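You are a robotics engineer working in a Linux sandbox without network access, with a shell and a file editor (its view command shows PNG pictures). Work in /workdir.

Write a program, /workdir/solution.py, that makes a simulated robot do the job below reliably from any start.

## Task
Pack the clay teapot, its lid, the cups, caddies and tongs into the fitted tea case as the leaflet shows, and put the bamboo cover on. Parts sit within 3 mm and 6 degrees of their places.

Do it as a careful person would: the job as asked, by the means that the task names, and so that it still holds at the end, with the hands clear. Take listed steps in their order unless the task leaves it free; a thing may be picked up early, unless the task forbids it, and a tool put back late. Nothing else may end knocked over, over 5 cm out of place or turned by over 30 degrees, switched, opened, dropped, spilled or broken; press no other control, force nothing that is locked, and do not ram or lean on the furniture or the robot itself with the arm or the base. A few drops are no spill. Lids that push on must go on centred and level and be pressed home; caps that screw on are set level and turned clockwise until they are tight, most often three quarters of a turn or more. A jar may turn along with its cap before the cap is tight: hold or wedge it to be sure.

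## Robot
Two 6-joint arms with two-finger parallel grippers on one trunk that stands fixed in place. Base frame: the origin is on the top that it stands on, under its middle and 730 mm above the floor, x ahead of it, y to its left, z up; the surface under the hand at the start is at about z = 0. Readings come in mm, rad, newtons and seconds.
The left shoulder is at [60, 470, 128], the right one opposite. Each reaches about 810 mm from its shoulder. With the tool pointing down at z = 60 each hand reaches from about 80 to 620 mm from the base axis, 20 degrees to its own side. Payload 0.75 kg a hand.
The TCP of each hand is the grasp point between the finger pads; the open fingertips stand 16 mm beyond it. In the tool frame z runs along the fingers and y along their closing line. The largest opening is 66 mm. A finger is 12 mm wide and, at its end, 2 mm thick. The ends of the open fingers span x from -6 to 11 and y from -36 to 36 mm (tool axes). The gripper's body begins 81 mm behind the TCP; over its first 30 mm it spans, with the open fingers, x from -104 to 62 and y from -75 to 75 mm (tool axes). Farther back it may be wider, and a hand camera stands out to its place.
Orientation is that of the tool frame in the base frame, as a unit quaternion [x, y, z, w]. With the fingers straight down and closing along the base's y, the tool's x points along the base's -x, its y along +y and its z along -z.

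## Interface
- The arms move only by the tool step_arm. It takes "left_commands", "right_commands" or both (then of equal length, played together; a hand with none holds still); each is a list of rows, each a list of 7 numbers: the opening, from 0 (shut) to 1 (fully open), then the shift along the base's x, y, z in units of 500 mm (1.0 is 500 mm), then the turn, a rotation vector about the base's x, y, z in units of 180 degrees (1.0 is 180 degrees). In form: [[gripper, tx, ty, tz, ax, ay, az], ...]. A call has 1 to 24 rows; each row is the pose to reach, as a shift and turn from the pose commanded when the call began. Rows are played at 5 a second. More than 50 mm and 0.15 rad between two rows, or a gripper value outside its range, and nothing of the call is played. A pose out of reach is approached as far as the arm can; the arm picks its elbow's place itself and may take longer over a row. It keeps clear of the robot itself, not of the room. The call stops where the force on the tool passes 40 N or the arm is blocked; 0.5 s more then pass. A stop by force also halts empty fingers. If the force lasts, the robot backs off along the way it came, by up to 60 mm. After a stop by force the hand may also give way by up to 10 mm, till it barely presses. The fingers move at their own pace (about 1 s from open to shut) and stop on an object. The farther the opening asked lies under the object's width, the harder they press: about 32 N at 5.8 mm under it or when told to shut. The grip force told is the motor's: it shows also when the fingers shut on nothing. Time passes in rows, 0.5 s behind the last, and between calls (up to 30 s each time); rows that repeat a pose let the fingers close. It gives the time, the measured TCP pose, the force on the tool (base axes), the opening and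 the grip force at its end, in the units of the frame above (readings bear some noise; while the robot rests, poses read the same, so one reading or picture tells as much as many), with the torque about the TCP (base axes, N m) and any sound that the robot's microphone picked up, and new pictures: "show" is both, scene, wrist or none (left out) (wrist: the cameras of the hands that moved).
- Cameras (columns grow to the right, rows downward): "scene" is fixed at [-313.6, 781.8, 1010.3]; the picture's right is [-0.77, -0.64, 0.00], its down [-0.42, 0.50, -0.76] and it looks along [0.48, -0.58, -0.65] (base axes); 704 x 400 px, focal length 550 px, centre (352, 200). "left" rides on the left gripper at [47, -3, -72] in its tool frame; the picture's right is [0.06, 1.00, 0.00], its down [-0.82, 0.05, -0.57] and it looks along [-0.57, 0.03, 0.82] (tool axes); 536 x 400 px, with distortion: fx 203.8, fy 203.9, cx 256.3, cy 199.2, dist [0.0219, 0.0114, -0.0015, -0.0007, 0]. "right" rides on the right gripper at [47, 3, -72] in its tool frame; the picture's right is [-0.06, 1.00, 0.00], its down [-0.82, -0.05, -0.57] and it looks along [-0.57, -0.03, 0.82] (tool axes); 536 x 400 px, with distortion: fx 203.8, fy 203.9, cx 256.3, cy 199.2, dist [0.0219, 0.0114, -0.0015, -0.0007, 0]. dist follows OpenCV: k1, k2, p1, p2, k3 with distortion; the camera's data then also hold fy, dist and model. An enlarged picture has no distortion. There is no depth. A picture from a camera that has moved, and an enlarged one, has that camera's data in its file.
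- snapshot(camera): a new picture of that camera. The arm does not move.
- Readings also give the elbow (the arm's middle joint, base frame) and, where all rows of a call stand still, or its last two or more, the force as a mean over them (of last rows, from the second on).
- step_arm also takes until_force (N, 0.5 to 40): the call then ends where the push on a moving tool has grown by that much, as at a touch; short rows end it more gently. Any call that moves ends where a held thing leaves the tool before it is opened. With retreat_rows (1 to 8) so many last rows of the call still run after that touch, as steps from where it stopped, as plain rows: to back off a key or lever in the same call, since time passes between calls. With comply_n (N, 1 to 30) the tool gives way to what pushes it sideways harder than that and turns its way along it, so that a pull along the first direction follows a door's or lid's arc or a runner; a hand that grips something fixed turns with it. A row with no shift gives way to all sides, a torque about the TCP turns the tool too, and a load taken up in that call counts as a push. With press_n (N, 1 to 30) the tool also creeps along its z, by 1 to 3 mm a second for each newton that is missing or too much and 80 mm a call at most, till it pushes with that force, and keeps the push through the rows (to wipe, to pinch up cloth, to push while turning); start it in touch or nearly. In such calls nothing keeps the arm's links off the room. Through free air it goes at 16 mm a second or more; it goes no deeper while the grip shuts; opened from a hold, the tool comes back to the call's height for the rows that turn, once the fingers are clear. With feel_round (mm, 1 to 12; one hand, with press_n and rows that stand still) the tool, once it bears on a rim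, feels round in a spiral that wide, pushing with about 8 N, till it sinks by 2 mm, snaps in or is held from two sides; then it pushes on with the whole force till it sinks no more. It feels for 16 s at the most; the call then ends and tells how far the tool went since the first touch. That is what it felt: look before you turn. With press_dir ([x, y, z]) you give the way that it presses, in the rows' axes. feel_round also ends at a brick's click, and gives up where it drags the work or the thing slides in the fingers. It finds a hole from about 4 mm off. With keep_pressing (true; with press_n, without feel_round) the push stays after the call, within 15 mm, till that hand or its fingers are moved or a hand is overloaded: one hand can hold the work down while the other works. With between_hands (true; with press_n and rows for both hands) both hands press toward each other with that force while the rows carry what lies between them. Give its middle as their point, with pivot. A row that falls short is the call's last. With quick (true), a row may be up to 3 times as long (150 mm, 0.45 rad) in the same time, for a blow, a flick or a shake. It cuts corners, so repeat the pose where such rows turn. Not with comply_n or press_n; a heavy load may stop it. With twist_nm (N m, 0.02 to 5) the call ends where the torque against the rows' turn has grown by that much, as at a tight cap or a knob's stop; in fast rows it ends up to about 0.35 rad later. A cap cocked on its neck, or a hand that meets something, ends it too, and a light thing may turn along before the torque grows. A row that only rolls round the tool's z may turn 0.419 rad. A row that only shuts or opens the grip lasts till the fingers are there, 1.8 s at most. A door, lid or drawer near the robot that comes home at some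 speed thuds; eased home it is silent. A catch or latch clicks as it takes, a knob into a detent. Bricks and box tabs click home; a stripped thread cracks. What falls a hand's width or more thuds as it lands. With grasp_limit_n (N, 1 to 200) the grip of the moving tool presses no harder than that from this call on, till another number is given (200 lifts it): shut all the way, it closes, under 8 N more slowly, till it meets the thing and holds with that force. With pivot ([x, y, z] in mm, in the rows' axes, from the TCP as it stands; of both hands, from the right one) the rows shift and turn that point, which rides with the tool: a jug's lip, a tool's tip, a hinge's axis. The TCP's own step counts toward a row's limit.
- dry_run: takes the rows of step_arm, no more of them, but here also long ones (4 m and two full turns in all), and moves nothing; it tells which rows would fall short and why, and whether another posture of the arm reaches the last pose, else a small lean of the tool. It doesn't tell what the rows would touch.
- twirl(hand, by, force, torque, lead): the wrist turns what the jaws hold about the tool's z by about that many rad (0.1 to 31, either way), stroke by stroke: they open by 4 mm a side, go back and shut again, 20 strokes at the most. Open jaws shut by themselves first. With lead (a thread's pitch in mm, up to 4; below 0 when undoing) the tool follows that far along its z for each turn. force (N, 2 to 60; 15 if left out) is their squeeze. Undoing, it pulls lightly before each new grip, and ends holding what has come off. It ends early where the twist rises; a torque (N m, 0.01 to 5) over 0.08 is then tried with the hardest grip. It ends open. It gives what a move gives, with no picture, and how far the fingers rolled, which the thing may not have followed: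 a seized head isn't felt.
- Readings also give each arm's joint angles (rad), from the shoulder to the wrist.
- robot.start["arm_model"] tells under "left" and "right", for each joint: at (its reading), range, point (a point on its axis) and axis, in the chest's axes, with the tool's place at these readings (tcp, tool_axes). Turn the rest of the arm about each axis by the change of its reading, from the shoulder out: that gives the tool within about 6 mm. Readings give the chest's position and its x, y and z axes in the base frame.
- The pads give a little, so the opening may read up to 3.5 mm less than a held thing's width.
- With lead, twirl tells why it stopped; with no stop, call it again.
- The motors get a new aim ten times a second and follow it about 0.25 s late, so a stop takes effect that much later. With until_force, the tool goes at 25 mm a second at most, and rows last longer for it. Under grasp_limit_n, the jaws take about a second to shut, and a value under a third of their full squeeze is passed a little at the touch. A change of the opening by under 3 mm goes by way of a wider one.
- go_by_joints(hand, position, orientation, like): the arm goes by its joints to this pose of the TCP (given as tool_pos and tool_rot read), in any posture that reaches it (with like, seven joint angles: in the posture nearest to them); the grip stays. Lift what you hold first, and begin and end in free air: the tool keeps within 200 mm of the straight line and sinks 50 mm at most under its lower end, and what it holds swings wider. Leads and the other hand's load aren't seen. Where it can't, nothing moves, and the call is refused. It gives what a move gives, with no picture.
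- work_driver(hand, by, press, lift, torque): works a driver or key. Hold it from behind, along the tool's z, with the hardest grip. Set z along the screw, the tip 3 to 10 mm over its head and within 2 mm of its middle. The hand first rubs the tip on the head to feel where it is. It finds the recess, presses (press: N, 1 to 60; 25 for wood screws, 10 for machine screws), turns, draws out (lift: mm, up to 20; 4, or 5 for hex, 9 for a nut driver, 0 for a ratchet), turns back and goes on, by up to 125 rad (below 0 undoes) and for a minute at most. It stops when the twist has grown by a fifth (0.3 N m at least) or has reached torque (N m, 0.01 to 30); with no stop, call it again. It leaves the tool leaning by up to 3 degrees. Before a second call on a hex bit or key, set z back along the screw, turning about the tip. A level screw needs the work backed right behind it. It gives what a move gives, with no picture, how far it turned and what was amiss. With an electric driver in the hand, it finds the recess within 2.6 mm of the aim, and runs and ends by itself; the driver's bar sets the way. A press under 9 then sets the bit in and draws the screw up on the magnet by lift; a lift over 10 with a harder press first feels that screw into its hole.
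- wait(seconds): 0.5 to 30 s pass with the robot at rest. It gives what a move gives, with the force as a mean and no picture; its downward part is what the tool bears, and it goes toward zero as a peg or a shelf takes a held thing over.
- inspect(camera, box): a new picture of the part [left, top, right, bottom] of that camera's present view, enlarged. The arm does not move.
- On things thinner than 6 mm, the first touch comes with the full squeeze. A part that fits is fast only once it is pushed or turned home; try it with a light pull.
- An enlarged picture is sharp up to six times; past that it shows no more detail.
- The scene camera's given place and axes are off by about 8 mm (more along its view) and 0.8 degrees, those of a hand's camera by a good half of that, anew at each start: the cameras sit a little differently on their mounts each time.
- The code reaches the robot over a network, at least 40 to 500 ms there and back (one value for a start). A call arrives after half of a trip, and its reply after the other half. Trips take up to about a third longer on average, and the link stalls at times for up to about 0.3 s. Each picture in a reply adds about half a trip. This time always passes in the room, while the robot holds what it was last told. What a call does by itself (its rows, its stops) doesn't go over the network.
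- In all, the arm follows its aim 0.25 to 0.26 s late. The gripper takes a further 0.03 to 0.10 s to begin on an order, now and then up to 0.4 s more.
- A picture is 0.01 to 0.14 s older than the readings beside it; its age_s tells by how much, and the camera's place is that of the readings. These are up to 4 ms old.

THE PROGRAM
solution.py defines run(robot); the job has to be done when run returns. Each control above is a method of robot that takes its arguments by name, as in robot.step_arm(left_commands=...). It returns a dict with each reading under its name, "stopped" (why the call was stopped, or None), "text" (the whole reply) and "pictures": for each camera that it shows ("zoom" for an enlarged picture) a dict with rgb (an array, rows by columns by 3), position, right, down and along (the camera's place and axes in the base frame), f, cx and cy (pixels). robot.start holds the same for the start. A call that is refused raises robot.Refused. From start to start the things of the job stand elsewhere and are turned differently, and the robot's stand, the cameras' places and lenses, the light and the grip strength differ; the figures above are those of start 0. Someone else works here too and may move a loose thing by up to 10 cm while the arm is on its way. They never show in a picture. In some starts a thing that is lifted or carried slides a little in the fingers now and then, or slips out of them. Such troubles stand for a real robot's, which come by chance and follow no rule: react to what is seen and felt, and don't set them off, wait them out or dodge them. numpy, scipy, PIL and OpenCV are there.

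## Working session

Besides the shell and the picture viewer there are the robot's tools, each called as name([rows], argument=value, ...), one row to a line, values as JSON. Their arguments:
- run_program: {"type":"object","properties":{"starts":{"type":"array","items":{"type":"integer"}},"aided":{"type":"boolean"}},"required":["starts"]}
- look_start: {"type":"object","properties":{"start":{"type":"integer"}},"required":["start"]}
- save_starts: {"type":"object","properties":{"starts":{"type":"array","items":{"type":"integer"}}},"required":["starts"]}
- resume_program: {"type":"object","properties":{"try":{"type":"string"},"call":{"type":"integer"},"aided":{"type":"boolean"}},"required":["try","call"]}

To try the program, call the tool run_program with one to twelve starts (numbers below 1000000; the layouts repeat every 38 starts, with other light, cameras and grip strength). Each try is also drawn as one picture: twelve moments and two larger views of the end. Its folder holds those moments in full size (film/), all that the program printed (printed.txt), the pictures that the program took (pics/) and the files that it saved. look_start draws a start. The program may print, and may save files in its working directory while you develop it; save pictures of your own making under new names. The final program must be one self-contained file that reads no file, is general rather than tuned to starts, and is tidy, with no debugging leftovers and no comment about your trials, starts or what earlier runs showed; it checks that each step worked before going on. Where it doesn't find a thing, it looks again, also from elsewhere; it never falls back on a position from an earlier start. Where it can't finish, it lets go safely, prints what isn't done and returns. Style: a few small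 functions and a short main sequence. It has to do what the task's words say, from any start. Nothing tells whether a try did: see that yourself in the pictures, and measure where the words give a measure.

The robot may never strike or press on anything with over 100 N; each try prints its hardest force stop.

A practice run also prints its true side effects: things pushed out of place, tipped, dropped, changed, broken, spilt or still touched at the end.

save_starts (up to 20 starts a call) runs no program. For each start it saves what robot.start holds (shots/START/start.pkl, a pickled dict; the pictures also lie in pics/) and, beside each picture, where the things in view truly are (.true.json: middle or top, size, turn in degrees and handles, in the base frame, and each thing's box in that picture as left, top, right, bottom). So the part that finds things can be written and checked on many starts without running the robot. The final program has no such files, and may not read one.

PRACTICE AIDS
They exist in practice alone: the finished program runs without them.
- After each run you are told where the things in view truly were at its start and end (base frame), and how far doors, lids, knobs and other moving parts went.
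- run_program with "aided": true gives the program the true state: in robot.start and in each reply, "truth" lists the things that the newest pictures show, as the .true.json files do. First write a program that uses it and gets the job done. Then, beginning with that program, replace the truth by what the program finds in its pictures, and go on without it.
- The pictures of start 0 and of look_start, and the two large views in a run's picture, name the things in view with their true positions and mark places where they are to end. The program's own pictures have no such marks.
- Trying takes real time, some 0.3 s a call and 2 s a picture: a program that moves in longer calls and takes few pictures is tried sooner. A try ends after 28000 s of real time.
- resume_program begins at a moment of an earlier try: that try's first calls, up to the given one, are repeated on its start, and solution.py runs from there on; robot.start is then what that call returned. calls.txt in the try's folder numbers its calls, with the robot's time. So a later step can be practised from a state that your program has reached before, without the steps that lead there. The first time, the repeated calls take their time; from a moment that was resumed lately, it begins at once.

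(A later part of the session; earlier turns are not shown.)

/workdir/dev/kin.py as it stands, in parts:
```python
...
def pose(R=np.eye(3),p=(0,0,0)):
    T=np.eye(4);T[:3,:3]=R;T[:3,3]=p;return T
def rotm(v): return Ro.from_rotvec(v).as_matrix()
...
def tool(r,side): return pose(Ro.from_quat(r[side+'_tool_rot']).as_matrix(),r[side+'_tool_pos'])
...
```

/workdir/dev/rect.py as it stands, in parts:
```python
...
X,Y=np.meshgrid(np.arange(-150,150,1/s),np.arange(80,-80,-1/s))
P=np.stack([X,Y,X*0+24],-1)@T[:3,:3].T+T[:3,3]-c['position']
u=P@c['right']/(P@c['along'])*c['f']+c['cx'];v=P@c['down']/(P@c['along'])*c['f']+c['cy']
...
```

View /workdir/dev/a.png

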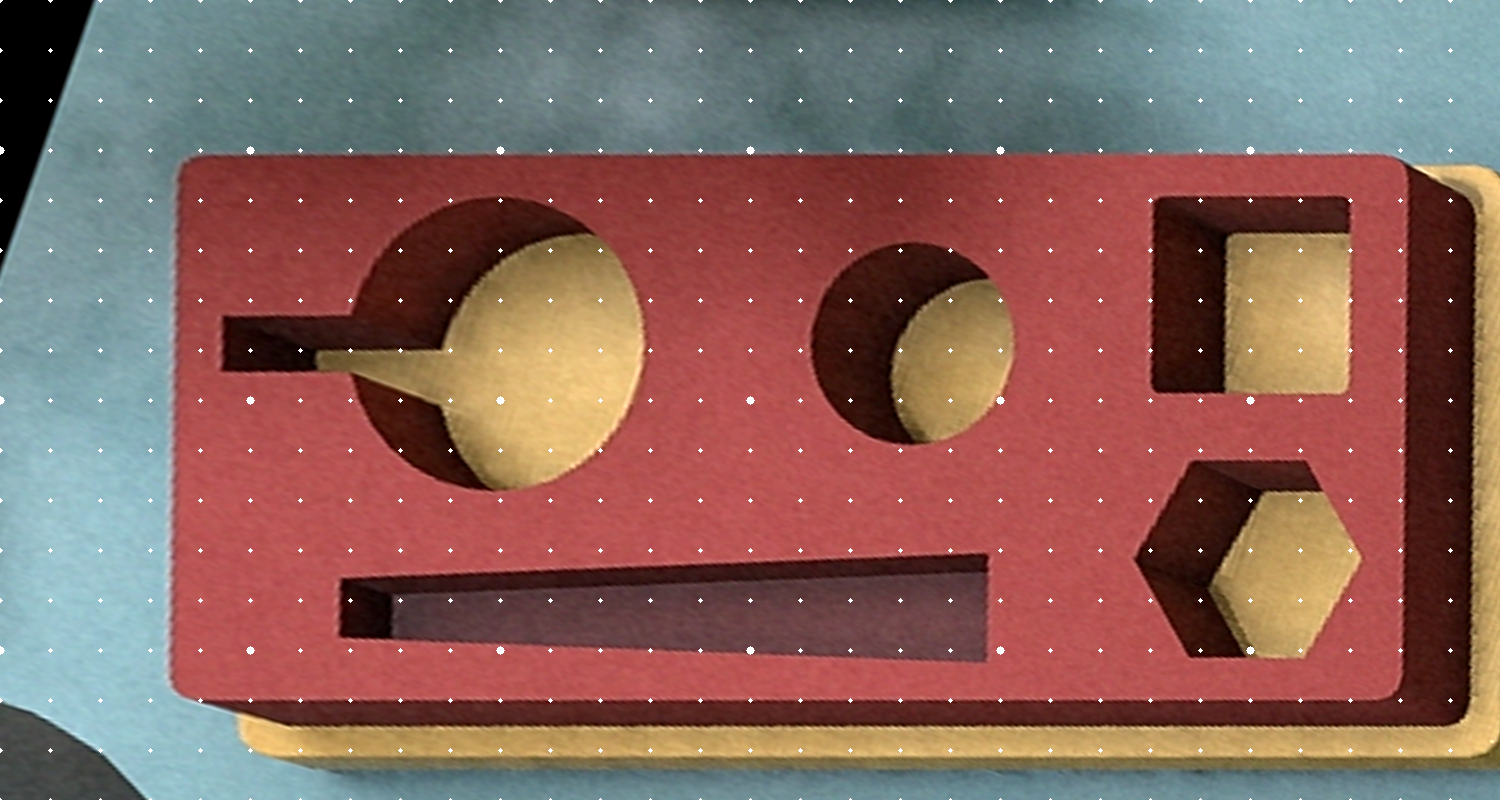

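```bash
cd /workdir/dev; cat > vis.py <<'E'
import numpy as np, cv2
from scipy.spatial import ConvexHull
from kin import *
inv=np.linalg.inv
def apply(T,P): return P@T[:3,:3].T+T[:3,3]
def unit(v): return v/np.maximum(np.linalg.norm(v,axis=-1,keepdims=True),1e-9)
def twist(x): return pose(rotm(x[3:]),x[:3])
def untwist(T): return np.r_[T[:3,3],Ro.from_matrix(T[:3,:3]).as_rotvec()]
def flat(x,y,z=0,yaw=0): return pose(rotm([0,0,np.radians(yaw)]),[x,y,z])
def ring(r,z,x=0,y=0,n=48,a0=0,a1=None):
    a=np.radians(np.linspace(a0,a0+360,n,endpoint=False) if a1 is None else np.linspace(a0,a1,n))
    return np.c_[x+r*np.cos(a),y+r*np.sin(a),np.full(n,z)]
def rounded(a,b,r,z,x=0,y=0):
    return np.vstack([ring(r,z,x+i*(a-r),y+j*(b-r),4,90*k,90*k+90) for k,(i,j) in enumerate(((1,1),(-1,1),(-1,-1),(1,-1)))])
class View:
    def __init__(s,p):
        s.rgb=p['rgb'];s.f=np.array([p['f'],p.get('fy',p['f'])]);s.c=np.array([p['cx'],p['cy']])-0.5;s.dist=np.array(p.get('dist',np.zeros(5)))
        s.T=pose(Ro.from_matrix(np.c_[p['right'],p['down'],p['along']]).as_matrix(),p['position'])
        s.im=cv2.GaussianBlur(s.rgb.astype('f'),(0,0),0.7)
    def project(s,P):
        z=np.maximum(P[...,2],1);x=P[...,0]/z;y=P[...,1]/z;r=x*x+y*y;k1,k2,p1,p2,k3=s.dist
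        g=1+r*(k1+r*(k2+r*k3))
        return np.stack([x*g+2*p1*x*y+p2*(r+2*x*x),y*g+p1*(r+2*y*y)+2*p2*x*y],-1)*s.f+s.c
    def inside(s,uv,m=3): return (uv>m).all(-1)&(uv<np.array(s.rgb.shape[1::-1])-1-m).all(-1)
def sample(im,uv):
    uv=uv.astype('f');return cv2.remap(im,uv[...,0],uv[...,1],cv2.INTER_LINEAR,borderMode=cv2.BORDER_REPLICATE)
def loop_samples(L,step=3,counts=None):
    A=L;B=np.roll(L,-1,0)
    n=counts if counts is not None else np.maximum(1,np.round(np.linalg.norm(B-A,axis=1)/step)).astype(int)
    i=np.repeat(np.arange(len(A)),n);t=np.concatenate([(np.arange(k)+.5)/k for k in n])[:,None]
    return A[i]+t*(B-A)[i],unit(B-A)[i],n
G0=dict(a=125.5,b=55.5,cr=6,px=-59.5,py=17.1,pr=30,sx=-115.6,sw=5.6,cx=25,cy=17.1,r=20.6,qx=94,qy=27,qa=20,hx=94,hy=-27,hr=23.1,t0=-91.6,t1=40.2,ty=-36.6,w0=6,w1=11)
def case_loops(g):
    z=24;a=np.degrees(np.arcsin(g['sw']/g['pr']))
    holes=[np.vstack([ring(g['pr'],z,g['px'],g['py'],48,-180+a,180-a),[[g['sx'],g['py']+g['sw'],z],[g['sx'],g['py']-g['sw'],z]]]),
      ring(g['r'],z,g['cx'],g['cy']),rounded(g['qa'],g['qa'],2,z,g['qx'],g['qy']),ring(g['hr'],z,g['hx'],g['hy'],6),
      np.array([[g['t0'],g['ty']-g['w0'],z],[g['t1'],g['ty']-g['w1'],z],[g['t1'],g['ty']+g['w1'],z],[g['t0'],g['ty']+g['w0'],z]])]
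    return [rounded(g['a'],g['b'],g['cr'],z)]+[h[::-1] for h in holes]
CN=[loop_samples(l)[2] for l in case_loops(G0)]
def case_samples(g):
    S=[loop_samples(l,counts=n) for l,n in zip(case_loops(g),CN)]
    return np.vstack([s[0] for s in S]),np.vstack([s[1] for s in S])
def redness(im):
    L=np.log(im+4);a=L[...,0]-L[...,1];b=L[...,2]-L[...,1]
    return (np.clip((a-0.4)/0.25,0,1)*np.clip((b+0.45)/0.2,0,1)).astype('f')
def match(v,T,P,D,R,coarse):
    Pc=apply(T,P);uv=v.project(Pc);t=unit(v.project(Pc+0.1*D@T[:3,:3].T)-uv);n=np.c_[-t[:,1],t[:,0]]
    ok=v.inside(uv)&(Pc[:,2]>20)
    st=1 if coarse else 0.5
    s=np.arange(-R-2,R+2.01,st)
    g=uv[:,None]+s[None,:,None]*n[:,None]
    pr=sum(sample(v.im,g+k*t[:,None]) for k in(-1,0,1))/3
    red=redness(pr);k=int(2/st)
    if coarse:
        sc=(red[:,:-4]+red[:,1:-3]-red[:,3:-1]-red[:,4:])/2*(pr[:,4:].max(-1)>40);thr=.3
    else:
        d=pr[:,k+1:-k+1]-pr[:,k-1:-k-1]
        sc=np.linalg.norm(d,axis=-1)*red[:,:-2*k];thr=5
        top=sample(v.im,(uv-n*(R+3))[None])[0]
        sc*=pr[:,:-2*k,0]>0.85*top[:,None,0]
        ok&=redness(top)>.8
    s=s[k:-k];w=sc*np.exp(-.5*(s/R)**2);i=w.argmax(1);r=np.arange(len(i));j=np.clip(i,1,len(s)-2)
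    a,b,c=sc[r,j-1],sc[r,j],sc[r,j+1]
    off=s[j]+st*np.clip((c-a)/np.maximum(2*(2*b-a-c),1e-6),-1,1)
    ok&=(b>thr)&(i==j)
    return ok,uv+off[:,None]*n,n
def solve(v,T,P,q,n,sig):
    for it in range(4):
        Pc=apply(T,P);uv=v.project(Pc);e=((q-uv)*n).sum(1)
        g=np.stack([((v.project(Pc+0.01*T[:3,k])-uv)*n).sum(1)/0.01 for k in range(3)],1)
        J=np.c_[g,np.cross(P,g)];w=1/(1+(e/sig)**2)
        x=np.linalg.solve((J.T*w)@J+np.diag([.1]*3+[1e3]*3),(J.T*w)@e);T=T@twist(x)
    return T,e
def fit_case(v,T,g=G0,stages=((30,1),(20,1),(12,1),(8,1),(5,1),(3,0),(2,0),(1.5,0))):
    P,D=case_samples(g)
    for R,c in stages:
        ok,q,n=match(v,T,P,D,R,c);T,e=solve(v,T,P[ok],q[ok],n[ok],R/4)
    return T,ok,q,n,e
def draw(v,T,P,ok=None,k=2):
    im=cv2.resize(v.rgb[:,:,::-1],None,fx=k,fy=k,interpolation=cv2.INTER_CUBIC);im=cv2.convertScaleAbs(im,alpha=1.4)
    for i,p in enumerate(v.project(apply(T,P))):
        if np.abs(p).max()<2000: cv2.circle(im,tuple(((p+.5)*k*16-8).astype(int)),12,(0,255,0) if ok is None or ok[i] else (255,0,255),-1,cv2.LINE_AA,4)
    return im
def grid(ims,cols):
    h=max(i.shape[0] for i in ims);w=max(i.shape[1] for i in ims)
    o=[np.pad(i,((0,h-i.shape[0]),(0,w-i.shape[1]),(0,0))) for i in ims]
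    while len(o)%cols:o.append(np.zeros_like(o[0]))
    return np.vstack([np.hstack(o[i:i+cols]) for i in range(0,len(o),cols)])
def best_case(v,T0,g=G0):
    res=[]
    for w in([0,0,0],[.07,0,0],[-.07,0,0],[0,.07,0],[0,-.07,0],[.07,.07,0],[-.07,.07,0],[.07,-.07,0],[-.07,-.07,0]):
        try: res.append(fit_case(v,pose(rotm(w))@T0,g))
        except Exception: pass
    return max(res,key=lambda r:(np.abs(r[4])<.5).sum())
E
cat > an2.py <<'E'
import pickle,sys;from vis import *
np.set_printoptions(precision=2,suppress=True,linewidth=200)
D=pickle.load(open(sys.argv[1]+'/log.pkl','rb'))
t=[t for t in D['start']['truth'] if 'case' in t['name']][0];W=flat(*t['centre'][:2],0,t['yaw'])
ims=[];out=[]
for l in D['log']:
    if l['kind']!='pic' or l['cam']=='scene':continue
    v=View(l['pic']);T,ok,q,n,e=best_case(v,inv(v.T)@W)
    C=W@inv(T);Tt=tool(l['r'],l['side']);M=inv(Tt)@v.T;Tr=C@inv(M)
    print(l['side'],l['tag'],ok.sum(),np.median(abs(e)).round(2),'tool',Tt[:3,3],'d',Tr[:3,3]-Tt[:3,3],np.degrees(Ro.from_matrix(Tr[:3,:3]@Tt[:3,:3].T).as_rotvec()))
    ims.append(draw(v,T,case_samples(G0)[0],ok,1));out.append((l,T))
pickle.dump(out,open(sys.argv[1]+'/fits.pkl','wb'))
cv2.imwrite('a.png',grid(ims[8:32:2],3))
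E
python3 an2.py ../runs/005_start1
```

```text
left finger 543 0.16 tool [289.4  -9.7 217.2] d [-0.88  1.61  6.41] [-2.94  4.58 -1.87]
left fingerz 321 0.18 tool [289.4  -9.7 217.2] d [-1.58  0.56  5.16] [-2.53  4.39 -1.87]
left finger 548 0.16 tool [288.9  -8.6 221.9] d [-0.21  0.65  6.82] [-2.82  4.49 -2.04]
left fingerz 325 0.17 tool [288.9  -8.6 221.9] d [-1.34 -0.19  6.56] [-2.6   4.18 -2.02]
left finger 549 0.15 tool [288.7  -8.3 222. ] d [0.27 0.32 7.13] [-2.8   4.52 -2.11]
left fingerz 326 0.18 tool [288.7  -8.3 222. ] d [-0.8  -0.63  6.76] [-2.56  4.22 -2.08]
left finger 547 0.15 tool [288.4  -8.8 222.1] d [-0.03  0.47  6.74] [-2.76  4.43 -2.08]
left fingerz 331 0.19 tool [288.4  -8.8 222.1] d [-0.7  -0.18  6.47] [-2.59  4.24 -2.07]
left finger 548 0.15 tool [288.7  -9.  222.1] d [ 0.44 -0.02  7.2 ] [-2.69  4.46 -2.18]
left fingerz 319 0.17 tool [288.7  -9.  222.1] d [-0.45 -0.58  6.96] [-2.53  4.23 -2.16]
left case 485 0.14 tool [288.8 -15.6 151.2] d [-0.62 -0.82  5.43] [-2.74  4.55 -0.68]
left case 422 0.14 tool [287.9 -15.1  89.8] d [-1.39 -2.18  5.86] [-2.78  4.25  0.25]
left case 468 0.13 tool [252.5 -68.  137.1] d [-1.13 -0.54  6.54] [-2.37  4.12 -0.97]
left case 342 0.13 tool [305.4  32.5 106.7] d [-1.45 -2.64  4.89] [-3.08  4.32  0.41]
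left case 524 0.14 tool [293.4 -17.6 163.3] d [-2.97  0.22  6.39] [-2.94  4.54 -0.85]
left case 464 0.14 tool [289.9 -21.   95.1] d [-4.01 -0.91  6.11] [-2.87  4.5   0.05]
left case 460 0.11 tool [251.5 -68.5 115.5] d [-3.9   0.72  7.67] [-2.79  4.56 -1.02]
left case 484 0.19 tool [308.2  29.6 105.7] d [-4.   -1.59  5.35] [-3.17  4.29  0.33]
left case 482 0.14 tool [291.9 -13.  164.5] d [-4.2   3.16  6.4 ] [-2.95  4.61 -0.79]
left case 409 0.13 tool [290.5 -19.3  95.7] d [-4.94  1.81  5.73] [-2.94  4.58 -0.03]
left case 414 0.13 tool [249.7 -69.5 114.1] d [-4.36  2.45  8.86] [-2.94  4.57 -1.13]
left case 397 0.16 tool [307.6  30.9 105.1] d [-4.34  1.55  5.01] [-3.26  4.88  0.35]
left case 441 0.14 tool [292.4 -13.6 165.6] d [-2.67  5.82  5.29] [-2.9   4.77 -0.89]
left case 413 0.14 tool [290.7 -18.9  94. ] d [-3.8   3.59  5.61] [-2.56  4.69 -0.04]
left case 302 0.13 tool [250.  -67.3 113.9] d [-3.4   5.25  7.21] [-2.26  4.87 -1.07]
left case 490 0.16 tool [306.8  28.3 105.7] d [-4.2   2.96  4.54] [-2.88  4.61  0.27]
left case 456 0.17 tool [292.7 -14.8 164.8] d [-0.62  5.88  5.57] [-2.34  4.49 -0.9 ]
left case 399 0.19 tool [288.1 -17.9  96.4] d [-1.59  4.37  5.6 ] [-2.22  4.59 -0.05]
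left case 318 0.14 tool [251.3 -68.2 114.4] d [-0.59  5.92  7.42] [-2.23  4.69 -1.06]
left case 400 0.17 tool [309.   31.6 105. ] d [-2.02  4.    5.09] [-2.46  4.1   0.27]
left case 562 0.2 tool [292.1 -16.7 164.5] d [0.06 4.51 5.51] [-2.18  3.75 -0.9 ]
left case 477 0.24 tool [287.5 -17.8  95. ] d [-0.2   3.22  5.44] [-2.13  3.79  0.1 ]
left case 342 0.16 tool [251.2 -68.3 115.5] d [1.55 4.58 7.64] [-2.01  4.41 -1.01]
left case 485 0.19 tool [309.   26.3 104.4] d [-0.36  2.86  4.93] [-2.4   3.69  0.25]
right finger 558 0.17 tool [290.5 -16.1 213.3] d [-2.55  6.2  -2.35] [ 2.21 -0.65  0.19]
right fingerz 271 0.2 tool [290.5 -16.1 213.3] d [-1.67  6.49 -2.31] [ 2.13 -0.36  0.25]
right finger 559 0.17 tool [290.5 -16.1 213.4] d [-2.85  6.19 -2.32] [ 2.22 -0.75  0.19]
right fingerz 272 0.21 tool [290.5 -16.1 213.4] d [-1.72  6.61 -2.24] [ 2.11 -0.38  0.23]
right finger 560 0.17 tool [290.4 -16.2 213.6] d [-2.62  6.51 -2.35] [ 2.13 -0.69  0.19]
right fingerz 271 0.17 tool [290.4 -16.2 213.6] d [-1.53  6.44 -2.32] [ 2.12 -0.33  0.23]
right finger 559 0.17 tool [290.3 -16.2 213.9] d [-2.64  6.72 -2.34] [ 2.18 -0.69  0.19]
right fingerz 271 0.18 tool [290.3 -16.2 213.9] d [-1.44  6.89 -2.27] [ 2.12 -0.34  0.23]
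right finger 559 0.17 tool [290.4 -16.3 213.8] d [-2.93  6.88 -2.33] [ 2.15 -0.79  0.2 ]
right fingerz 269 0.17 tool [290.4 -16.3 213.8] d [-1.71  6.75 -2.29] [ 2.17 -0.39  0.24]
right case 437 0.16 tool [289.7 -19.  143.5] d [-4.52  6.68 -2.76] [ 2.   -0.84  0.31]
right case 398 0.17 tool [287.8 -20.5  93.2] d [-4.86  6.97 -2.52] [ 2.07 -1.05  0.41]
right case 485 0.15 tool [250.7  27.7 128.8] d [-5.71  7.76 -2.16] [ 2.15 -0.87  0.25]
right case 336 0.17 tool [309.6 -61.4 108.9] d [-3.99  6.68 -3.3 ] [ 1.82 -1.05  0.29]
right case 524 0.19 tool [291.6 -22.4 161.4] d [-3.4   6.58 -2.74] [ 2.27 -0.86  0.25]
right case 450 0.16 tool [287.  -15.3  98. ] d [-4.01  7.32 -2.57] [ 2.23 -0.95  0.44]
right case 412 0.13 tool [252.   29.6 112.8] d [-4.91  7.53 -2.16] [ 2.33 -0.73  0.35]
right case 431 0.19 tool [309.1 -63.3 107.1] d [-3.26  6.99 -3.  ] [ 2.06 -1.14  0.43]
right case 474 0.16 tool [291.6 -22.6 163.3] d [-3.    7.25 -2.64] [ 2.22 -0.98  0.3 ]
right case 398 0.15 tool [290.1 -17.2  95.6] d [-3.86  8.24 -2.25] [ 2.14 -0.96  0.45]
right case 368 0.11 tool [248.9  30.4 113.1] d [-4.36  8.57 -1.63] [ 2.25 -0.53  0.42]
right case 416 0.16 tool [309.3 -62.7 109.3] d [-2.59  8.13 -2.62] [ 2.03 -0.95  0.4 ]
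right case 372 0.19 tool [292.7 -22.1 162.7] d [-2.16  8.46 -2.57] [ 2.2  -0.44  0.25]
right case 366 0.17 tool [288.6 -16.2  97. ] d [-4.04  9.22 -2.41] [ 2.22 -0.72  0.42]
right case 259 0.14 tool [249.5  29.3 110.9] d [-4.74  9.02 -1.82] [ 2.37 -0.47  0.42]
right case 444 0.2 tool [310.7 -63.5 108. ] d [-3.64  8.66 -2.74] [ 2.01 -1.13  0.38]
right case 400 0.19 tool [290.1 -21.4 163.4] d [-3.45  8.69 -2.61] [ 2.29 -0.58  0.16]
right case 351 0.17 tool [288.2 -17.9  95.9] d [-4.57  9.65 -2.62] [ 2.11 -0.47  0.41]
right case 261 0.19 tool [249.   29.8 113.1] d [-5.06  9.13 -1.98] [ 2.54 -0.26  0.42]
right case 441 0.19 tool [311.6 -60.8 107.4] d [-5.02  8.67 -2.69] [ 2.09 -1.37  0.33]
right case 539 0.23 tool [291.9 -22.4 163.8] d [-6.21  8.32 -2.57] [ 2.23 -1.39  0.22]
right case 436 0.26 tool [292.  -17.7  95.3] d [-7.01  8.83 -2.42] [ 2.23 -1.49  0.48]
right case 315 0.23 tool [248.5  29.  113.1] d [-7.27  8.66 -2.2 ] [ 2.44 -1.15  0.37]
right case 445 0.23 tool [308.4 -64.  107.9] d [-6.11  8.25 -2.79] [ 2.16 -1.51  0.45]
```

View /workdir/dev/a.png

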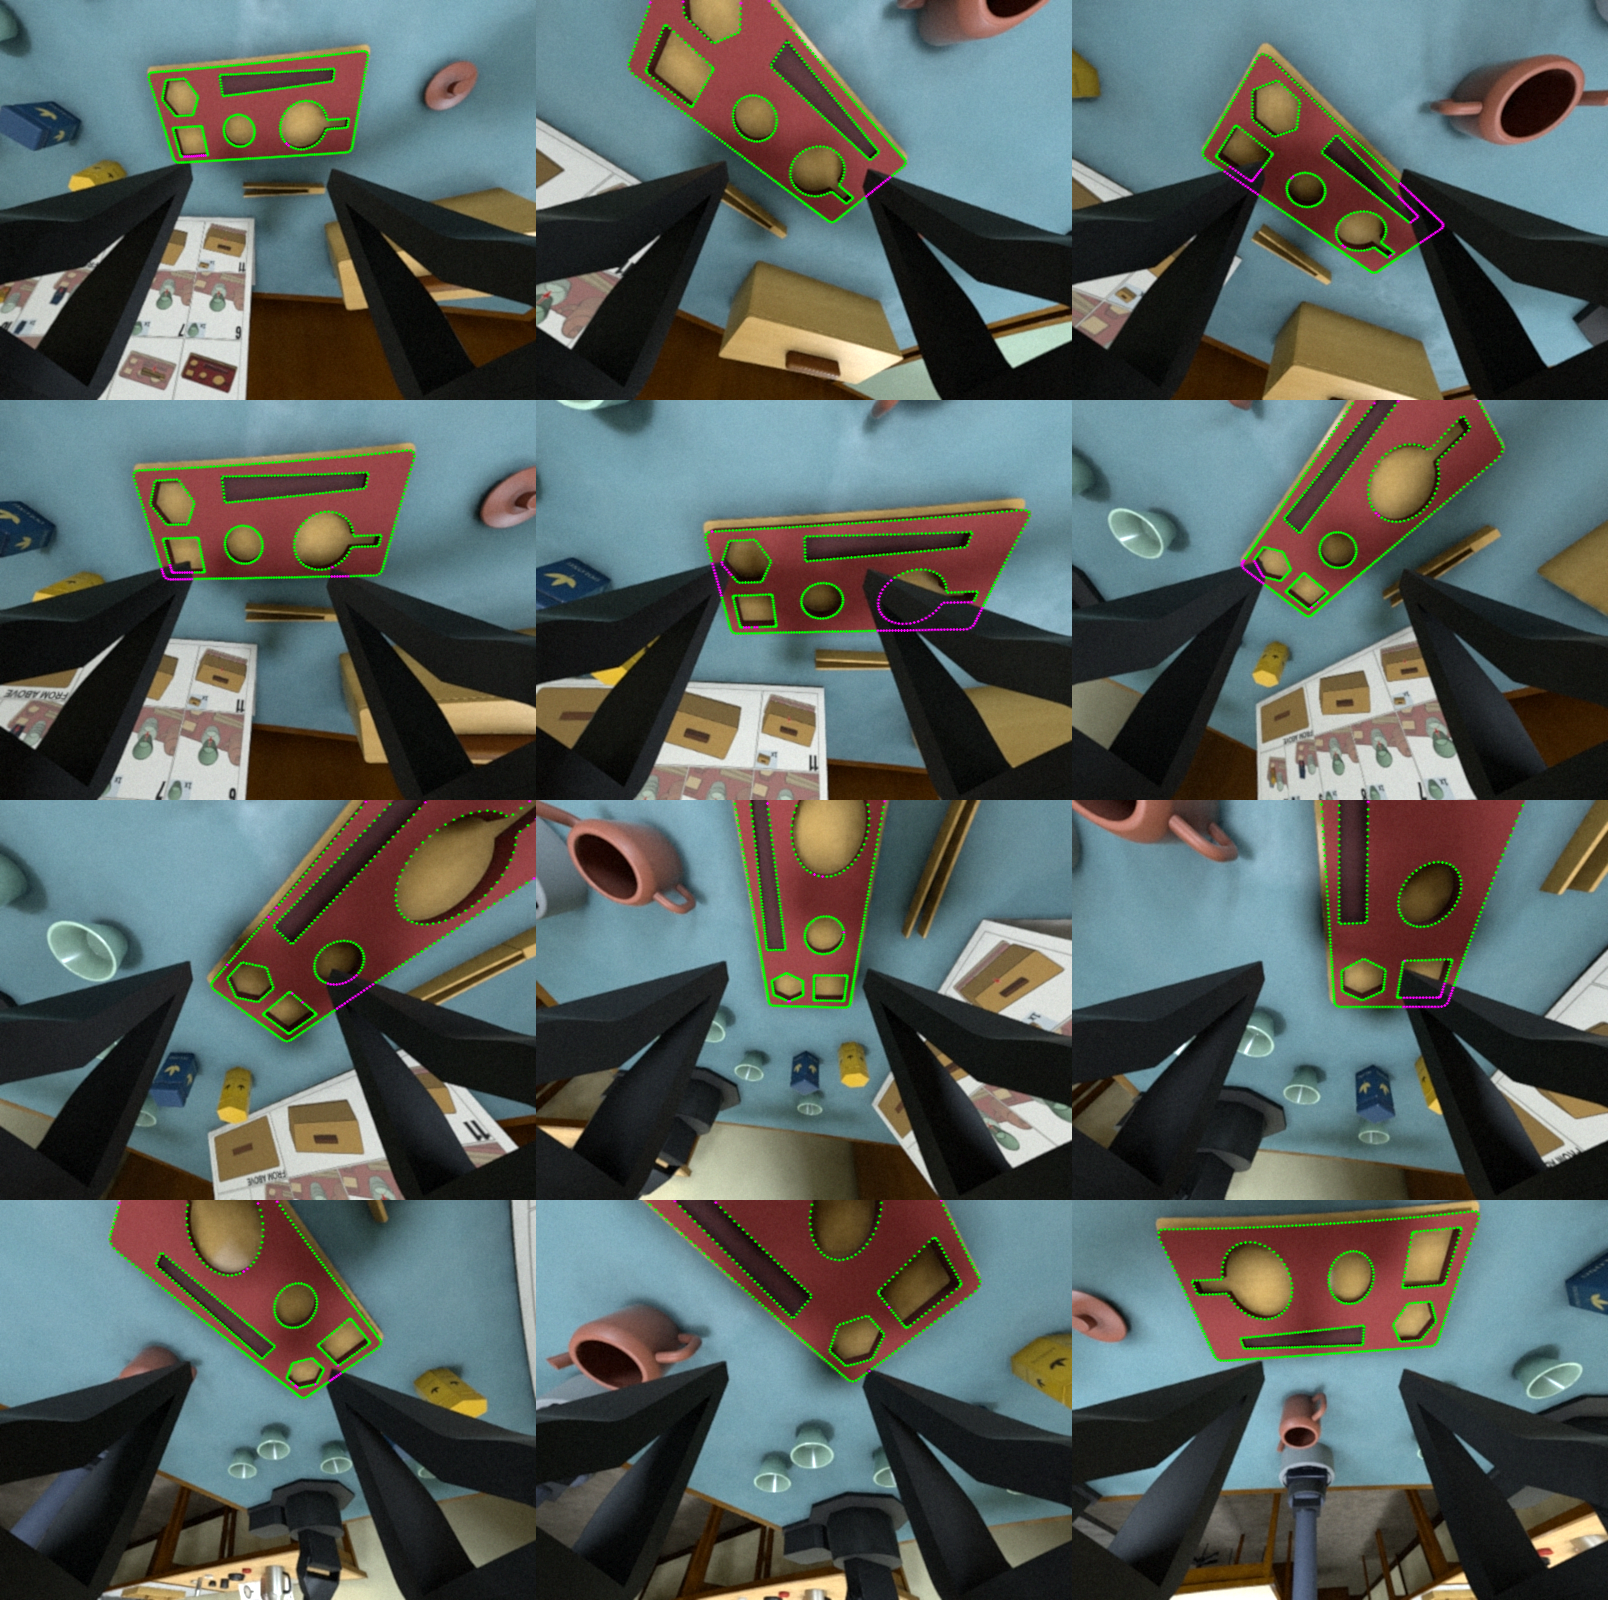

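```bash
cd /workdir; cat > dev/exlib.py <<'E'
import numpy as np, pickle, time
from scipy.spatial.transform import Rotation as Ro
inv=np.linalg.inv
LOG=[]
def pose(R=np.eye(3),p=(0,0,0)):
    T=np.eye(4);T[:3,:3]=R;T[:3,3]=p;return T
def rotm(v): return Ro.from_rotvec(v).as_matrix()
def Rz(a): return pose(rotm([0,0,a]))
def Ry(a): return pose(rotm([0,a,0]))
def sh(*p): return pose(p=p)
UP=(59.55,300);FORE=300;TOOL=199.8
def base(side): return np.array([60,470 if side=='left' else -470,128.])
def fk(side,q): return sh(*base(side))@Rz(q[0])@Ry(q[1])@sh(UP[0],0,UP[1])@Ry(q[2])@sh(0,0,FORE)@Rz(q[3])@Ry(q[4])@Rz(q[5])@sh(0,0,TOOL)
def ik(side,T):
    w=T[:3,3]-TOOL*T[:3,2]-base(side);d=np.linalg.norm(w);u=np.hypot(*UP)
    bend=np.arccos(np.clip((d*d-u*u-FORE**2)/(2*u*FORE),-1,1));k=np.arctan2(*UP)
    q=[np.arctan2(w[1],w[0]),np.arccos(w[2]/d)-np.arctan2(FORE*np.sin(bend),u+FORE*np.cos(bend))-k,bend+k]
    return np.r_[q,Ro.from_matrix((inv(Rz(q[0])@Ry(q[1]+q[2]))@T)[:3,:3]).as_euler('ZYZ')]
def tool(r,side): return pose(Ro.from_quat(r[side+'_tool_rot']).as_matrix(),r[side+'_tool_pos'])
def down(side,p,yaw,tilt=None,reach=560):
    "yaw relative to the arm's azimuth; leans outward as needed"
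    p=np.array(p,float);d=p-base(side);az=np.arctan2(d[1],d[0])
    for t in np.radians(np.arange(tilt or 0,80,2)):
        T=sh(*p)@Rz(az)@Ry(np.pi-t)@Rz(-np.radians(yaw))
        if np.linalg.norm(p-TOOL*T[:3,2]-base(side))<reach:break
    return T
class Arm:
    last=None
    def __init__(s,robot,side):
        s.r=robot;s.side=side;Arm.last=Arm.last or robot.start;s.g=1.0
    def T(s): return tool(Arm.last,s.side)
    def sync(s,T=None):
        T=s.T() if T is None else T
        Arm.last=s.r.go_by_joints(hand=s.side,position=T[:3,3].tolist(),orientation=Ro.from_matrix(T[:3,:3]).as_quat().tolist(),like=Arm.last[s.side+'_joint angles']);s.cmd=T
        LOG.append(dict(kind='move',side=s.side,tag='sync',cmd=s.cmd,g=s.g,r=Arm.last,dt=0))
    def play(s,Ts,g=None,tag='',**kw):
        if g is not None:s.g=g
        for i in range(0,len(Ts),24):
            rows=[[s.g,*((T[:3,3]-s.cmd[:3,3])/500),*(Ro.from_matrix(T[:3,:3]@s.cmd[:3,:3].T).as_rotvec()/np.pi)] for T in Ts[i:i+24]]
            t=time.time();Arm.last=s.r.step_arm(**{s.side+'_commands':rows},**kw);s.cmd=Ts[i:i+24][-1]
            LOG.append(dict(kind='move',side=s.side,tag=tag,cmd=s.cmd,path=Ts[i:i+24],g=s.g,r=Arm.last,dt=time.time()-t))
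            if Arm.last['stopped']: print('STOP',Arm.last['stopped'])
    def go(s,T,step=40,**kw):
        a,b=ik(s.side,s.cmd),ik(s.side,T)
        for n in range(1,200):
            Ts=[fk(s.side,q) for q in np.linspace(a,b,n+1)]
            if all(np.linalg.norm(A[:3,3]-B[:3,3])<step and Ro.from_matrix(A[:3,:3].T@B[:3,:3]).magnitude()<.14 for A,B in zip(Ts,Ts[1:])):break
        s.play(Ts[1:],**kw)
    def snap(s,tag='',box=None,cam=None):
        t=time.time();cam=cam or s.side
        r=s.r.snapshot(camera=cam) if box is None else s.r.inspect(camera=cam,box=[int(b) for b in box])
        p=list(r['pictures'].values())[0]
        LOG.append(dict(kind='pic',side=s.side,cam=cam,tag=tag,box=box,pic=p,truth=r.get('truth'),r={k:v for k,v in Arm.last.items() if k!='pictures'},dt=time.time()-t))
        return p
    def show(s,t=''):
        l=Arm.last;k=s.side
        print(t,l['time'],l[k+'_tool_pos'],(s.T()-s.cmd)[:3,3].round(1),((ik(k,s.cmd)-ik(k,s.T()))*1e3).round(),l[k+'_ft_force'],l[k+'_grip_width'])
def save(robot):
    pickle.dump(dict(start=robot.start,log=LOG),open('log.pkl','wb'))
def truth(robot,name): return [t for t in robot.start['truth'] if name in t['name']]
E
cat dev/exlib.py > solution.py; cat >> solution.py <<'E'
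def run(robot):
    L,R=Arm(robot,'left'),Arm(robot,'right')
    print(robot.dry_run(left_commands=[[1,0,0,0,0,0,0],[1,0.01,0,0,0,0,0],[1,1,0,0,0,0,0]])['text'])
    for A in(L,R):
        A.sync();A.show('sync')
    print(Arm.last['text'])
    rng=np.random.default_rng(0)
    L.go(down('left',[250,430,260],0))
    A=R
    T0=down('right',[300,-80,120],0);A.go(T0);A.show();q0=ik('right',T0)
    W=np.array([6,35,25,20,12,12])*1e-3
    # all joints sweep together, in small steps
    for k in list(range(0,7))+list(range(5,-7,-1))+list(range(-5,7)):
        A.play([fk('right',q0+W*k/4*[1,1,-1,1,1,1])],tag='sweep');A.show(f'sweep {k}')
    for k in list(range(5,-7,-1))+list(range(-5,7)):
        A.play([fk('right',q0+W*k/4)],tag='sweep2');A.show(f'sweep2 {k}')
    # straight descents at several speeds
    for n in(1,4):
        A.go(sh(0,0,60)@T0)
        for z in range(55,-20,-5):
            A.play([sh(0,0,z+5-5*(i+1)/n)@T0 for i in range(n)],tag='desc');A.show(f'desc {n} {z}')
    save(robot)
E
```

```text
(no output)
```

run_program(starts=[1,2,3], aided=true)

```text
start 1: the program ran to its end; ended at 89 s after 92 calls; force stops 0; side effects: none; picture: runs/006_start1/film.png
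truly, at the start (base frame, mm): fitted tea case middle [290.0, -18.0, 12.0], turned -84.0 degrees; bamboo tongs middle [402.0, 27.0, 9.0], turned -86.0 degrees; clay teapot middle [131.0, 9.0, 30.0], turned 140.0 degrees; clay lid middle [256.0, 210.0, 13.0], turned -59.0 degrees; celadon cup middle [154.0, -200.0, 19.0], turned -173.0 degrees; celadon cup middle [336.0, -429.0, 19.0], turned -162.0 degrees; celadon cup middle [210.0, -309.0, 19.0], turned -116.0 degrees; celadon cup middle [67.0, -214.0, 19.0], turned -164.0 degrees; square caddy middle [313.0, -294.0, 31.0], turned -41.0 degrees; six-sided caddy middle [389.0, -252.0, 31.0], turned -37.0 degrees; bamboo cover middle [489.0, 254.0, 56.0], turned 110.0 degrees; leaflet middle [570.0, -225.0, 133.0], turned -88.0 degrees
truly, at the end (base frame, mm): fitted tea case middle [290.0, -18.0, 12.0], turned -84.0 degrees; bamboo tongs middle [402.0, 27.0, 9.0], turned -86.0 degrees; clay teapot middle [131.0, 9.0, 30.0], turned 140.0 degrees; clay lid middle [256.0, 210.0, 13.0], turned -59.0 degrees; celadon cup middle [154.0, -200.0, 19.0], turned -173.0 degrees; celadon cup middle [336.0, -429.0, 19.0], turned -162.0 degrees; celadon cup middle [210.0, -309.0, 19.0], turned -116.0 degrees; celadon cup middle [67.0, -214.0, 19.0], turned -164.0 degrees; square caddy middle [313.0, -294.0, 31.0], turned -41.0 degrees; six-sided caddy middle [389.0, -252.0, 31.0], turned -37.0 degrees; bamboo cover middle [489.0, 254.0, 56.0], turned 110.0 degrees; leaflet middle [570.0, -225.0, 133.0], turned -88.0 degrees
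] [ -1. -29.   4.   0.  -7.  -1.] [6.6, 11.8, 2.5] 66.0
desc 1 20 61.1 [300.1, -79.4, 130.6] [ 0.1  0.6 -9.4] [ -0. -25.   7.  -0.  -7.  -2.] [5.1, 10.2, 3.9] 66.0
desc 1 15 61.9 [299.8, -79.7, 126.9] [-0.2  0.3 -8.1] [ -1. -22.   7.   1.  -8.  -3.] [4.1, 7.6, 4.3] 66.0
desc 1 10 62.7 [299.7, -80.0, 122.5] [-0.3  0.  -7.5] [ -1. -18.   2.   1.  -3.  -3.] [5.4, 6.9, 4.3] 66.0
desc 1 5 63.5 [299.7, -80.1, 118.8] [-0.3 -0.1 -6.2] [ -0. -16.   4.  -1.  -6.  -1.] [4.5, 6.9, 4.5] 66.0
desc 1 0 64.4 [299.3, -80.8, 114.5] [-0.7 -0.8 -5.5] [ -0. -12.  -1.   0.  -4.  -2.] [4.0, 6.0, 5.0] 66.0
desc 1 -5 65.2 [299.8, -80.1, 112.9] [-0.2 -0.1 -2.1] [-0. -7.  4. -0. -6. -1.] [2.3, 4.4, 5.0] 66.0
desc 1 -10 66.0 [299.8, -80.5, 109.0] [-0.2 -0.5 -1. ] [-0. -4.  3.  1. -6. -2.] [1.5, 3.0, 5.6] 66.0
desc 1 -15 66.9 [299.4, -80.7, 103.8] [-0.6 -0.7 -1.2] [-1. -3.  0.  1. -5. -2.] [2.2, 3.0, 5.8] 66.0
desc 4 55 69.3 [299.8, -80.7, 156.6] [ -0.2  -0.7 -18.4] [  1. -36.  -7.  -0.  -3.  -1.] [1.9, 1.2, -2.2] 66.0
desc 4 50 70.7 [300.4, -79.6, 154.1] [  0.4   0.4 -15.9] [  0. -34.  -1.   0.  -2.  -1.] [7.6, 13.5, 4.7] 66.0
desc 4 45 72.1 [300.6, -79.2, 151.4] [  0.6   0.8 -13.6] [  0. -33.   5.  -1.  -6.  -1.] [8.0, 12.6, 4.4] 66.0
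desc 4 40 73.6 [300.6, -79.3, 147.8] [  0.6   0.7 -12.2] [  0. -31.   8.   0.  -8.  -1.] [7.7, 12.6, 4.5] 66.0
desc 4 35 75.0 [300.2, -79.7, 142.6] [  0.2   0.3 -12.4] [  0. -28.   2.  -0.  -3.  -1.] [7.4, 11.0, 4.3] 66.0
desc 4 30 76.4 [300.1, -80.1, 139.1] [  0.1  -0.1 -10.9] [  0. -25.   2.   1.  -5.  -1.] [7.1, 10.8, 4.4] 66.0
desc 4 25 77.8 [300.1, -80.1, 135.4] [ 0.1 -0.1 -9.6] [  0. -23.   3.  -0.  -5.  -1.] [5.4, 9.8, 4.2] 66.0
desc 4 20 79.2 [299.6, -80.9, 130.4] [-0.4 -0.9 -9.6] [  0. -20.  -2.  -0.  -3.  -1.] [6.4, 9.9, 3.7] 66.0
desc 4 15 80.7 [300.0, -80.2, 128.5] [ 0.  -0.2 -6.5] [  1. -16.   3.  -1.  -5.  -1.] [3.1, 8.1, 4.0] 66.0
desc 4 10 82.1 [299.8, -80.9, 124.2] [-0.2 -0.9 -5.8] [  1. -12.  -1.   0.  -3.  -1.] [3.8, 5.2, 4.7] 66.0
desc 4 5 83.5 [300.0, -80.5, 120.9] [ 0.  -0.5 -4.1] [  0. -10.   1.   0.  -3.  -1.] [2.7, 3.8, 4.8] 66.0
desc 4 0 85.0 [300.0, -80.6, 117.4] [ 0.  -0.6 -2.6] [ 1. -6.  1. -0. -4. -0.] [2.3, 2.9, 5.0] 66.0
desc 4 -5 86.4 [299.9, -80.5, 113.7] [-0.1 -0.5 -1.3] [ 0. -4.  2.  1. -5. -1.] [1.3, 2.0, 5.6] 66.0
desc 4 -10 87.8 [300.0, -80.2, 109.1] [ 0.  -0.2 -0.9] [-0. -5.  5.  1. -7. -2.] [3.2, 3.2, 6.1] 66.0
desc 4 -15 89.2 [300.0, -80.6, 103.4] [ 0.  -0.6 -1.6] [ 1. -6.  3. -0. -7. -0.] [1.7, 2.7, 5.3] 66.0

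start 2: the program ran to its end; ended at 99 s after 92 calls; force stops 0; side effects: none; picture: runs/006_start2/film.png
truly, at the start (base frame, mm): fitted tea case middle [319.0, 55.0, 12.0], turned -89.0 degrees; bamboo tongs middle [450.0, 114.0, 9.0], turned -112.0 degrees; clay teapot middle [223.0, 345.0, 30.0], turned 131.0 degrees; clay lid middle [365.0, 255.0, 13.0], turned -101.0 degrees; celadon cup middle [251.0, -127.0, 19.0], turned 87.0 degrees; celadon cup middle [191.0, -285.0, 19.0], turned 63.0 degrees; celadon cup middle [167.0, 162.0, 19.0], turned 54.0 degrees; celadon cup middle [350.0, -344.0, 19.0], turned 165.0 degrees; square caddy middle [199.0, -47.0, 31.0], turned -169.0 degrees; six-sided caddy middle [381.0, -124.0, 31.0], turned 148.0 degrees; bamboo cover middle [498.0, 386.0, 56.0], turned 84.0 degrees; leaflet middle [645.0, -96.0, 133.0], turned -88.0 degrees
truly, at the end (base frame, mm): fitted tea case middle [319.0, 55.0, 12.0], turned -89.0 degrees; bamboo tongs middle [450.0, 114.0, 9.0], turned -112.0 degrees; clay teapot middle [223.0, 345.0, 30.0], turned 131.0 degrees; clay lid middle [365.0, 255.0, 13.0], turned -101.0 degrees; celadon cup middle [251.0, -127.0, 19.0], turned 87.0 degrees; celadon cup middle [191.0, -285.0, 19.0], turned 63.0 degrees; celadon cup middle [167.0, 162.0, 19.0], turned 54.0 degrees; celadon cup middle [350.0, -344.0, 19.0], turned 165.0 degrees; square caddy middle [199.0, -47.0, 31.0], turned -169.0 degrees; six-sided caddy middle [381.0, -124.0, 31.0], turned 148.0 degrees; bamboo cover middle [498.0, 386.0, 56.0], turned 84.0 degrees; leaflet middle [645.0, -96.0, 133.0], turned -88.0 degrees
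 [6.7, 11.9, 3.0] 66.0
desc 1 20 67.8 [299.4, -79.9, 127.3] [ -0.6   0.1 -12.7] [ -0. -30.   4.  -2.  -7.   1.] [5.8, 9.7, 2.3] 66.0
desc 1 15 68.8 [299.6, -80.0, 123.8] [ -0.4   0.  -11.2] [  0. -26.   3.  -2.  -5.   1.] [5.6, 9.7, 2.5] 66.0
desc 1 10 69.7 [298.9, -80.5, 119.5] [ -1.1  -0.5 -10.5] [ -1. -24.   1.  -2.  -6.   0.] [4.9, 8.0, 3.0] 66.0
desc 1 5 70.6 [299.0, -80.9, 116.0] [-1.  -0.9 -9. ] [ -0. -21.   1.  -1.  -8.   0.] [3.5, 7.4, 4.0] 66.0
desc 1 0 71.6 [299.4, -79.9, 114.3] [-0.6  0.1 -5.7] [ -0. -17.   7.  -2. -10.   0.] [3.2, 6.6, 4.0] 66.0
desc 1 -5 72.5 [299.6, -79.7, 110.6] [-0.4  0.3 -4.4] [ -0. -14.   7.  -2.  -8.   0.] [1.7, 3.6, 5.2] 66.0
desc 1 -10 73.5 [299.3, -79.6, 107.7] [-0.7  0.4 -2.3] [ -1. -10.   8.  -2. -10.   0.] [1.6, 3.5, 5.4] 66.0
desc 1 -15 74.4 [299.3, -80.3, 103.0] [-0.7 -0.3 -2. ] [-0. -7.  4. -1. -8.  0.] [1.2, 2.8, 5.3] 66.0
desc 4 55 77.1 [300.0, -80.0, 156.9] [  0.    0.  -18.1] [ -0. -41.   1.   0.  -9.  -2.] [7.1, 11.1, 0.3] 66.0
desc 4 50 78.7 [300.2, -79.3, 153.0] [  0.2   0.7 -17. ] [ -1. -40.   5.   1.  -8.  -2.] [9.4, 14.3, 3.0] 66.0
desc 4 45 80.2 [300.1, -79.7, 148.8] [  0.1   0.3 -16.2] [ -0. -37.   2.  -0.  -7.  -2.] [8.8, 13.8, 3.0] 66.0
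desc 4 40 81.8 [299.9, -80.1, 144.0] [ -0.1  -0.1 -16. ] [ -0. -35.  -0.   1.  -4.  -0.] [8.9, 12.7, 2.5] 66.0
desc 4 35 83.3 [299.7, -80.0, 141.2] [ -0.3   0.  -13.8] [ -0. -33.   5.  -1. -10.   0.] [6.4, 11.8, 3.6] 66.0
desc 4 30 84.9 [299.8, -80.2, 136.6] [ -0.2  -0.2 -13.4] [ -1. -31.   2.   1.  -6.  -0.] [7.0, 11.2, 2.8] 66.0
desc 4 25 86.4 [299.3, -80.5, 133.0] [ -0.7  -0.5 -12. ] [ -1. -27.   1.   0.  -6.  -1.] [6.0, 9.6, 3.5] 66.0
desc 4 20 88.0 [299.2, -80.6, 128.3] [ -0.8  -0.6 -11.7] [ -1. -25.  -2.  -0.  -3.  -0.] [5.2, 9.8, 2.5] 66.0
desc 4 15 89.5 [299.7, -80.0, 126.6] [-0.3  0.  -8.4] [ -0. -22.   6.  -0.  -9.  -0.] [4.7, 6.8, 3.2] 66.0
desc 4 10 91.0 [299.3, -80.7, 121.8] [-0.7 -0.7 -8.2] [ -0. -18.  -0.  -1.  -4.   0.] [3.5, 6.9, 4.0] 66.0
desc 4 5 92.6 [299.3, -80.5, 118.9] [-0.7 -0.5 -6.1] [ -1. -16.   4.  -0.  -9.  -0.] [3.8, 4.6, 4.6] 66.0
desc 4 0 94.2 [299.4, -80.4, 115.5] [-0.6 -0.4 -4.5] [ -0. -13.   6.  -1. -10.   0.] [2.2, 4.6, 4.4] 66.0
desc 4 -5 95.7 [299.1, -80.3, 112.2] [-0.9 -0.3 -2.8] [-1. -8.  2.  0. -6. -1.] [2.0, 2.1, 3.9] 66.0
desc 4 -10 97.2 [299.3, -80.3, 108.9] [-0.7 -0.3 -1.1] [-1. -5.  4. -0. -8. -0.] [0.3, 1.8, 5.4] 66.0
desc 4 -15 98.8 [299.6, -79.9, 103.9] [-0.4  0.1 -1.1] [-1. -7.  7. -0. -9. -0.] [-0.7, 2.3, 5.3] 66.0

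start 3: the program ran to its end; ended at 102 s after 92 calls; force stops 0; side effects: none; picture: runs/006_start3/film.png
truly, at the start (base frame, mm): fitted tea case middle [292.0, -47.0, 12.0], turned -83.0 degrees; bamboo tongs middle [438.0, -77.0, 9.0], turned -71.0 degrees; clay teapot middle [160.0, 238.0, 30.0], turned 4.0 degrees; clay lid middle [285.0, 180.0, 13.0], turned 109.0 degrees; celadon cup middle [61.0, -281.0, 19.0], turned 108.0 degrees; celadon cup middle [124.0, -105.0, 19.0], turned 167.0 degrees; celadon cup middle [257.0, -252.0, 19.0], turned 140.0 degrees; celadon cup middle [367.0, -400.0, 19.0], turned 134.0 degrees; square caddy middle [464.0, -182.0, 31.0], turned -92.0 degrees; six-sided caddy middle [282.0, -413.0, 31.0], turned -100.0 degrees; bamboo cover middle [537.0, 222.0, 56.0], turned -95.0 degrees; leaflet middle [636.0, -151.0, 133.0], turned -86.0 degrees
truly, at the end (base frame, mm): fitted tea case middle [292.0, -47.0, 12.0], turned -83.0 degrees; bamboo tongs middle [438.0, -77.0, 9.0], turned -71.0 degrees; clay teapot middle [160.0, 238.0, 30.0], turned 4.0 degrees; clay lid middle [285.0, 180.0, 13.0], turned 109.0 degrees; celadon cup middle [61.0, -281.0, 19.0], turned 108.0 degrees; celadon cup middle [124.0, -105.0, 19.0], turned 167.0 degrees; celadon cup middle [367.0, -400.0, 19.0], turned 134.0 degrees; square caddy middle [464.0, -182.0, 31.0], turned -92.0 degrees; six-sided caddy middle [282.0, -413.0, 31.0], turned -100.0 degrees; bamboo cover middle [537.0, 222.0, 56.0], turned -95.0 degrees; leaflet middle [636.0, -151.0, 133.0], turned -86.0 degrees
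  -0.   3.] [6.5, 10.4, 2.3] 65.9
desc 1 20 70.7 [297.9, -80.1, 127.3] [ -2.1  -0.1 -12.7] [ -2. -24.  -6.  -5.   0.   2.] [5.4, 10.3, 3.3] 65.9
desc 1 15 71.7 [298.4, -79.5, 125.1] [-1.6  0.5 -9.9] [ -1. -24.   3.  -6.  -6.   3.] [3.5, 8.7, 3.3] 65.9
desc 1 10 72.6 [298.2, -80.2, 120.4] [-1.8 -0.2 -9.6] [ -1. -18.  -4.  -6.   0.   3.] [4.1, 7.4, 3.9] 65.9
desc 1 5 73.6 [298.8, -79.8, 118.2] [-1.2  0.2 -6.8] [  0. -17.   3.  -6.  -6.   5.] [2.8, 5.8, 3.8] 65.9
desc 1 0 74.6 [298.9, -79.3, 115.9] [-1.1  0.7 -4.1] [ -1. -12.   5.  -5.  -6.   4.] [1.3, 3.7, 4.3] 65.9
desc 1 -5 75.5 [298.5, -79.9, 111.9] [-1.5  0.1 -3.1] [-1. -9.  4. -5. -8.  4.] [1.0, 3.1, 5.1] 65.9
desc 1 -10 76.5 [299.3, -79.3, 109.5] [-0.7  0.7 -0.5] [-0. -6.  8. -4. -9.  4.] [-0.1, 2.4, 5.4] 65.9
desc 1 -15 77.5 [299.1, -79.0, 103.9] [-0.9  1.  -1.1] [-1. -7.  7. -4. -7.  3.] [1.0, 1.1, 5.4] 65.9
desc 4 55 80.2 [300.2, -79.3, 154.6] [  0.2   0.7 -20.4] [  2. -43.  -2.  -6.  -2.   5.] [10.8, 17.0, 2.7] 65.9
desc 4 50 81.8 [300.0, -79.1, 150.7] [  0.    0.9 -19.3] [  1. -40.  -3.  -5.   0.   5.] [8.5, 15.3, 3.2] 65.9
desc 4 45 83.3 [299.5, -80.1, 146.8] [ -0.5  -0.1 -18.2] [  1. -39.  -2.  -5.  -5.   5.] [7.6, 14.0, 1.5] 65.9
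desc 4 40 84.9 [300.1, -78.9, 144.9] [  0.1   1.1 -15.1] [  1. -36.   5.  -4.  -5.   4.] [8.1, 13.2, 3.0] 65.9
desc 4 35 86.5 [299.8, -79.8, 139.5] [ -0.2   0.2 -15.5] [  2. -35.   2.  -5.  -5.   5.] [7.7, 12.0, 1.6] 65.9
desc 4 30 88.0 [299.6, -80.2, 134.7] [ -0.4  -0.2 -15.3] [  1. -33.  -1.  -4.  -3.   5.] [8.3, 12.6, 3.4] 65.9
desc 4 25 89.6 [299.7, -79.9, 132.0] [ -0.3   0.1 -13. ] [  2. -29.   1.  -6.  -3.   4.] [5.7, 9.7, 3.0] 65.9
desc 4 20 91.2 [299.1, -80.5, 127.6] [ -0.9  -0.5 -12.4] [  1. -26.  -1.  -6.  -3.   4.] [5.5, 9.4, 2.6] 65.9
desc 4 15 92.7 [299.2, -80.4, 125.0] [ -0.8  -0.4 -10. ] [  1. -22.   1.  -6.  -5.   5.] [3.7, 6.7, 2.6] 65.9
desc 4 10 94.3 [299.5, -79.9, 122.8] [-0.5  0.1 -7.2] [  1. -18.   4.  -5.  -6.   5.] [4.0, 6.8, 4.8] 65.9
desc 4 5 95.9 [299.3, -80.7, 117.7] [-0.7 -0.7 -7.3] [  1. -15.  -2.  -4.  -2.   5.] [4.4, 5.2, 4.1] 65.9
desc 4 0 97.4 [299.0, -81.1, 113.8] [-1.  -1.1 -6.2] [  1. -11.  -3.  -3.  -2.   4.] [3.5, 5.2, 4.1] 65.9
desc 4 -5 99.0 [298.8, -81.1, 110.2] [-1.2 -1.1 -4.8] [ 1. -9. -2. -4. -5.  5.] [3.0, 4.2, 4.8] 65.9
desc 4 -10 100.6 [299.2, -80.7, 107.6] [-0.8 -0.7 -2.4] [ 1. -5. -0. -3. -4.  4.] [1.7, 2.8, 5.2] 65.9
desc 4 -15 102.2 [299.2, -80.4, 103.9] [-0.8 -0.4 -1.1] [ 1. -3.  1. -4. -5.  5.] [0.2, 1.6, 5.1] 65.9
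```

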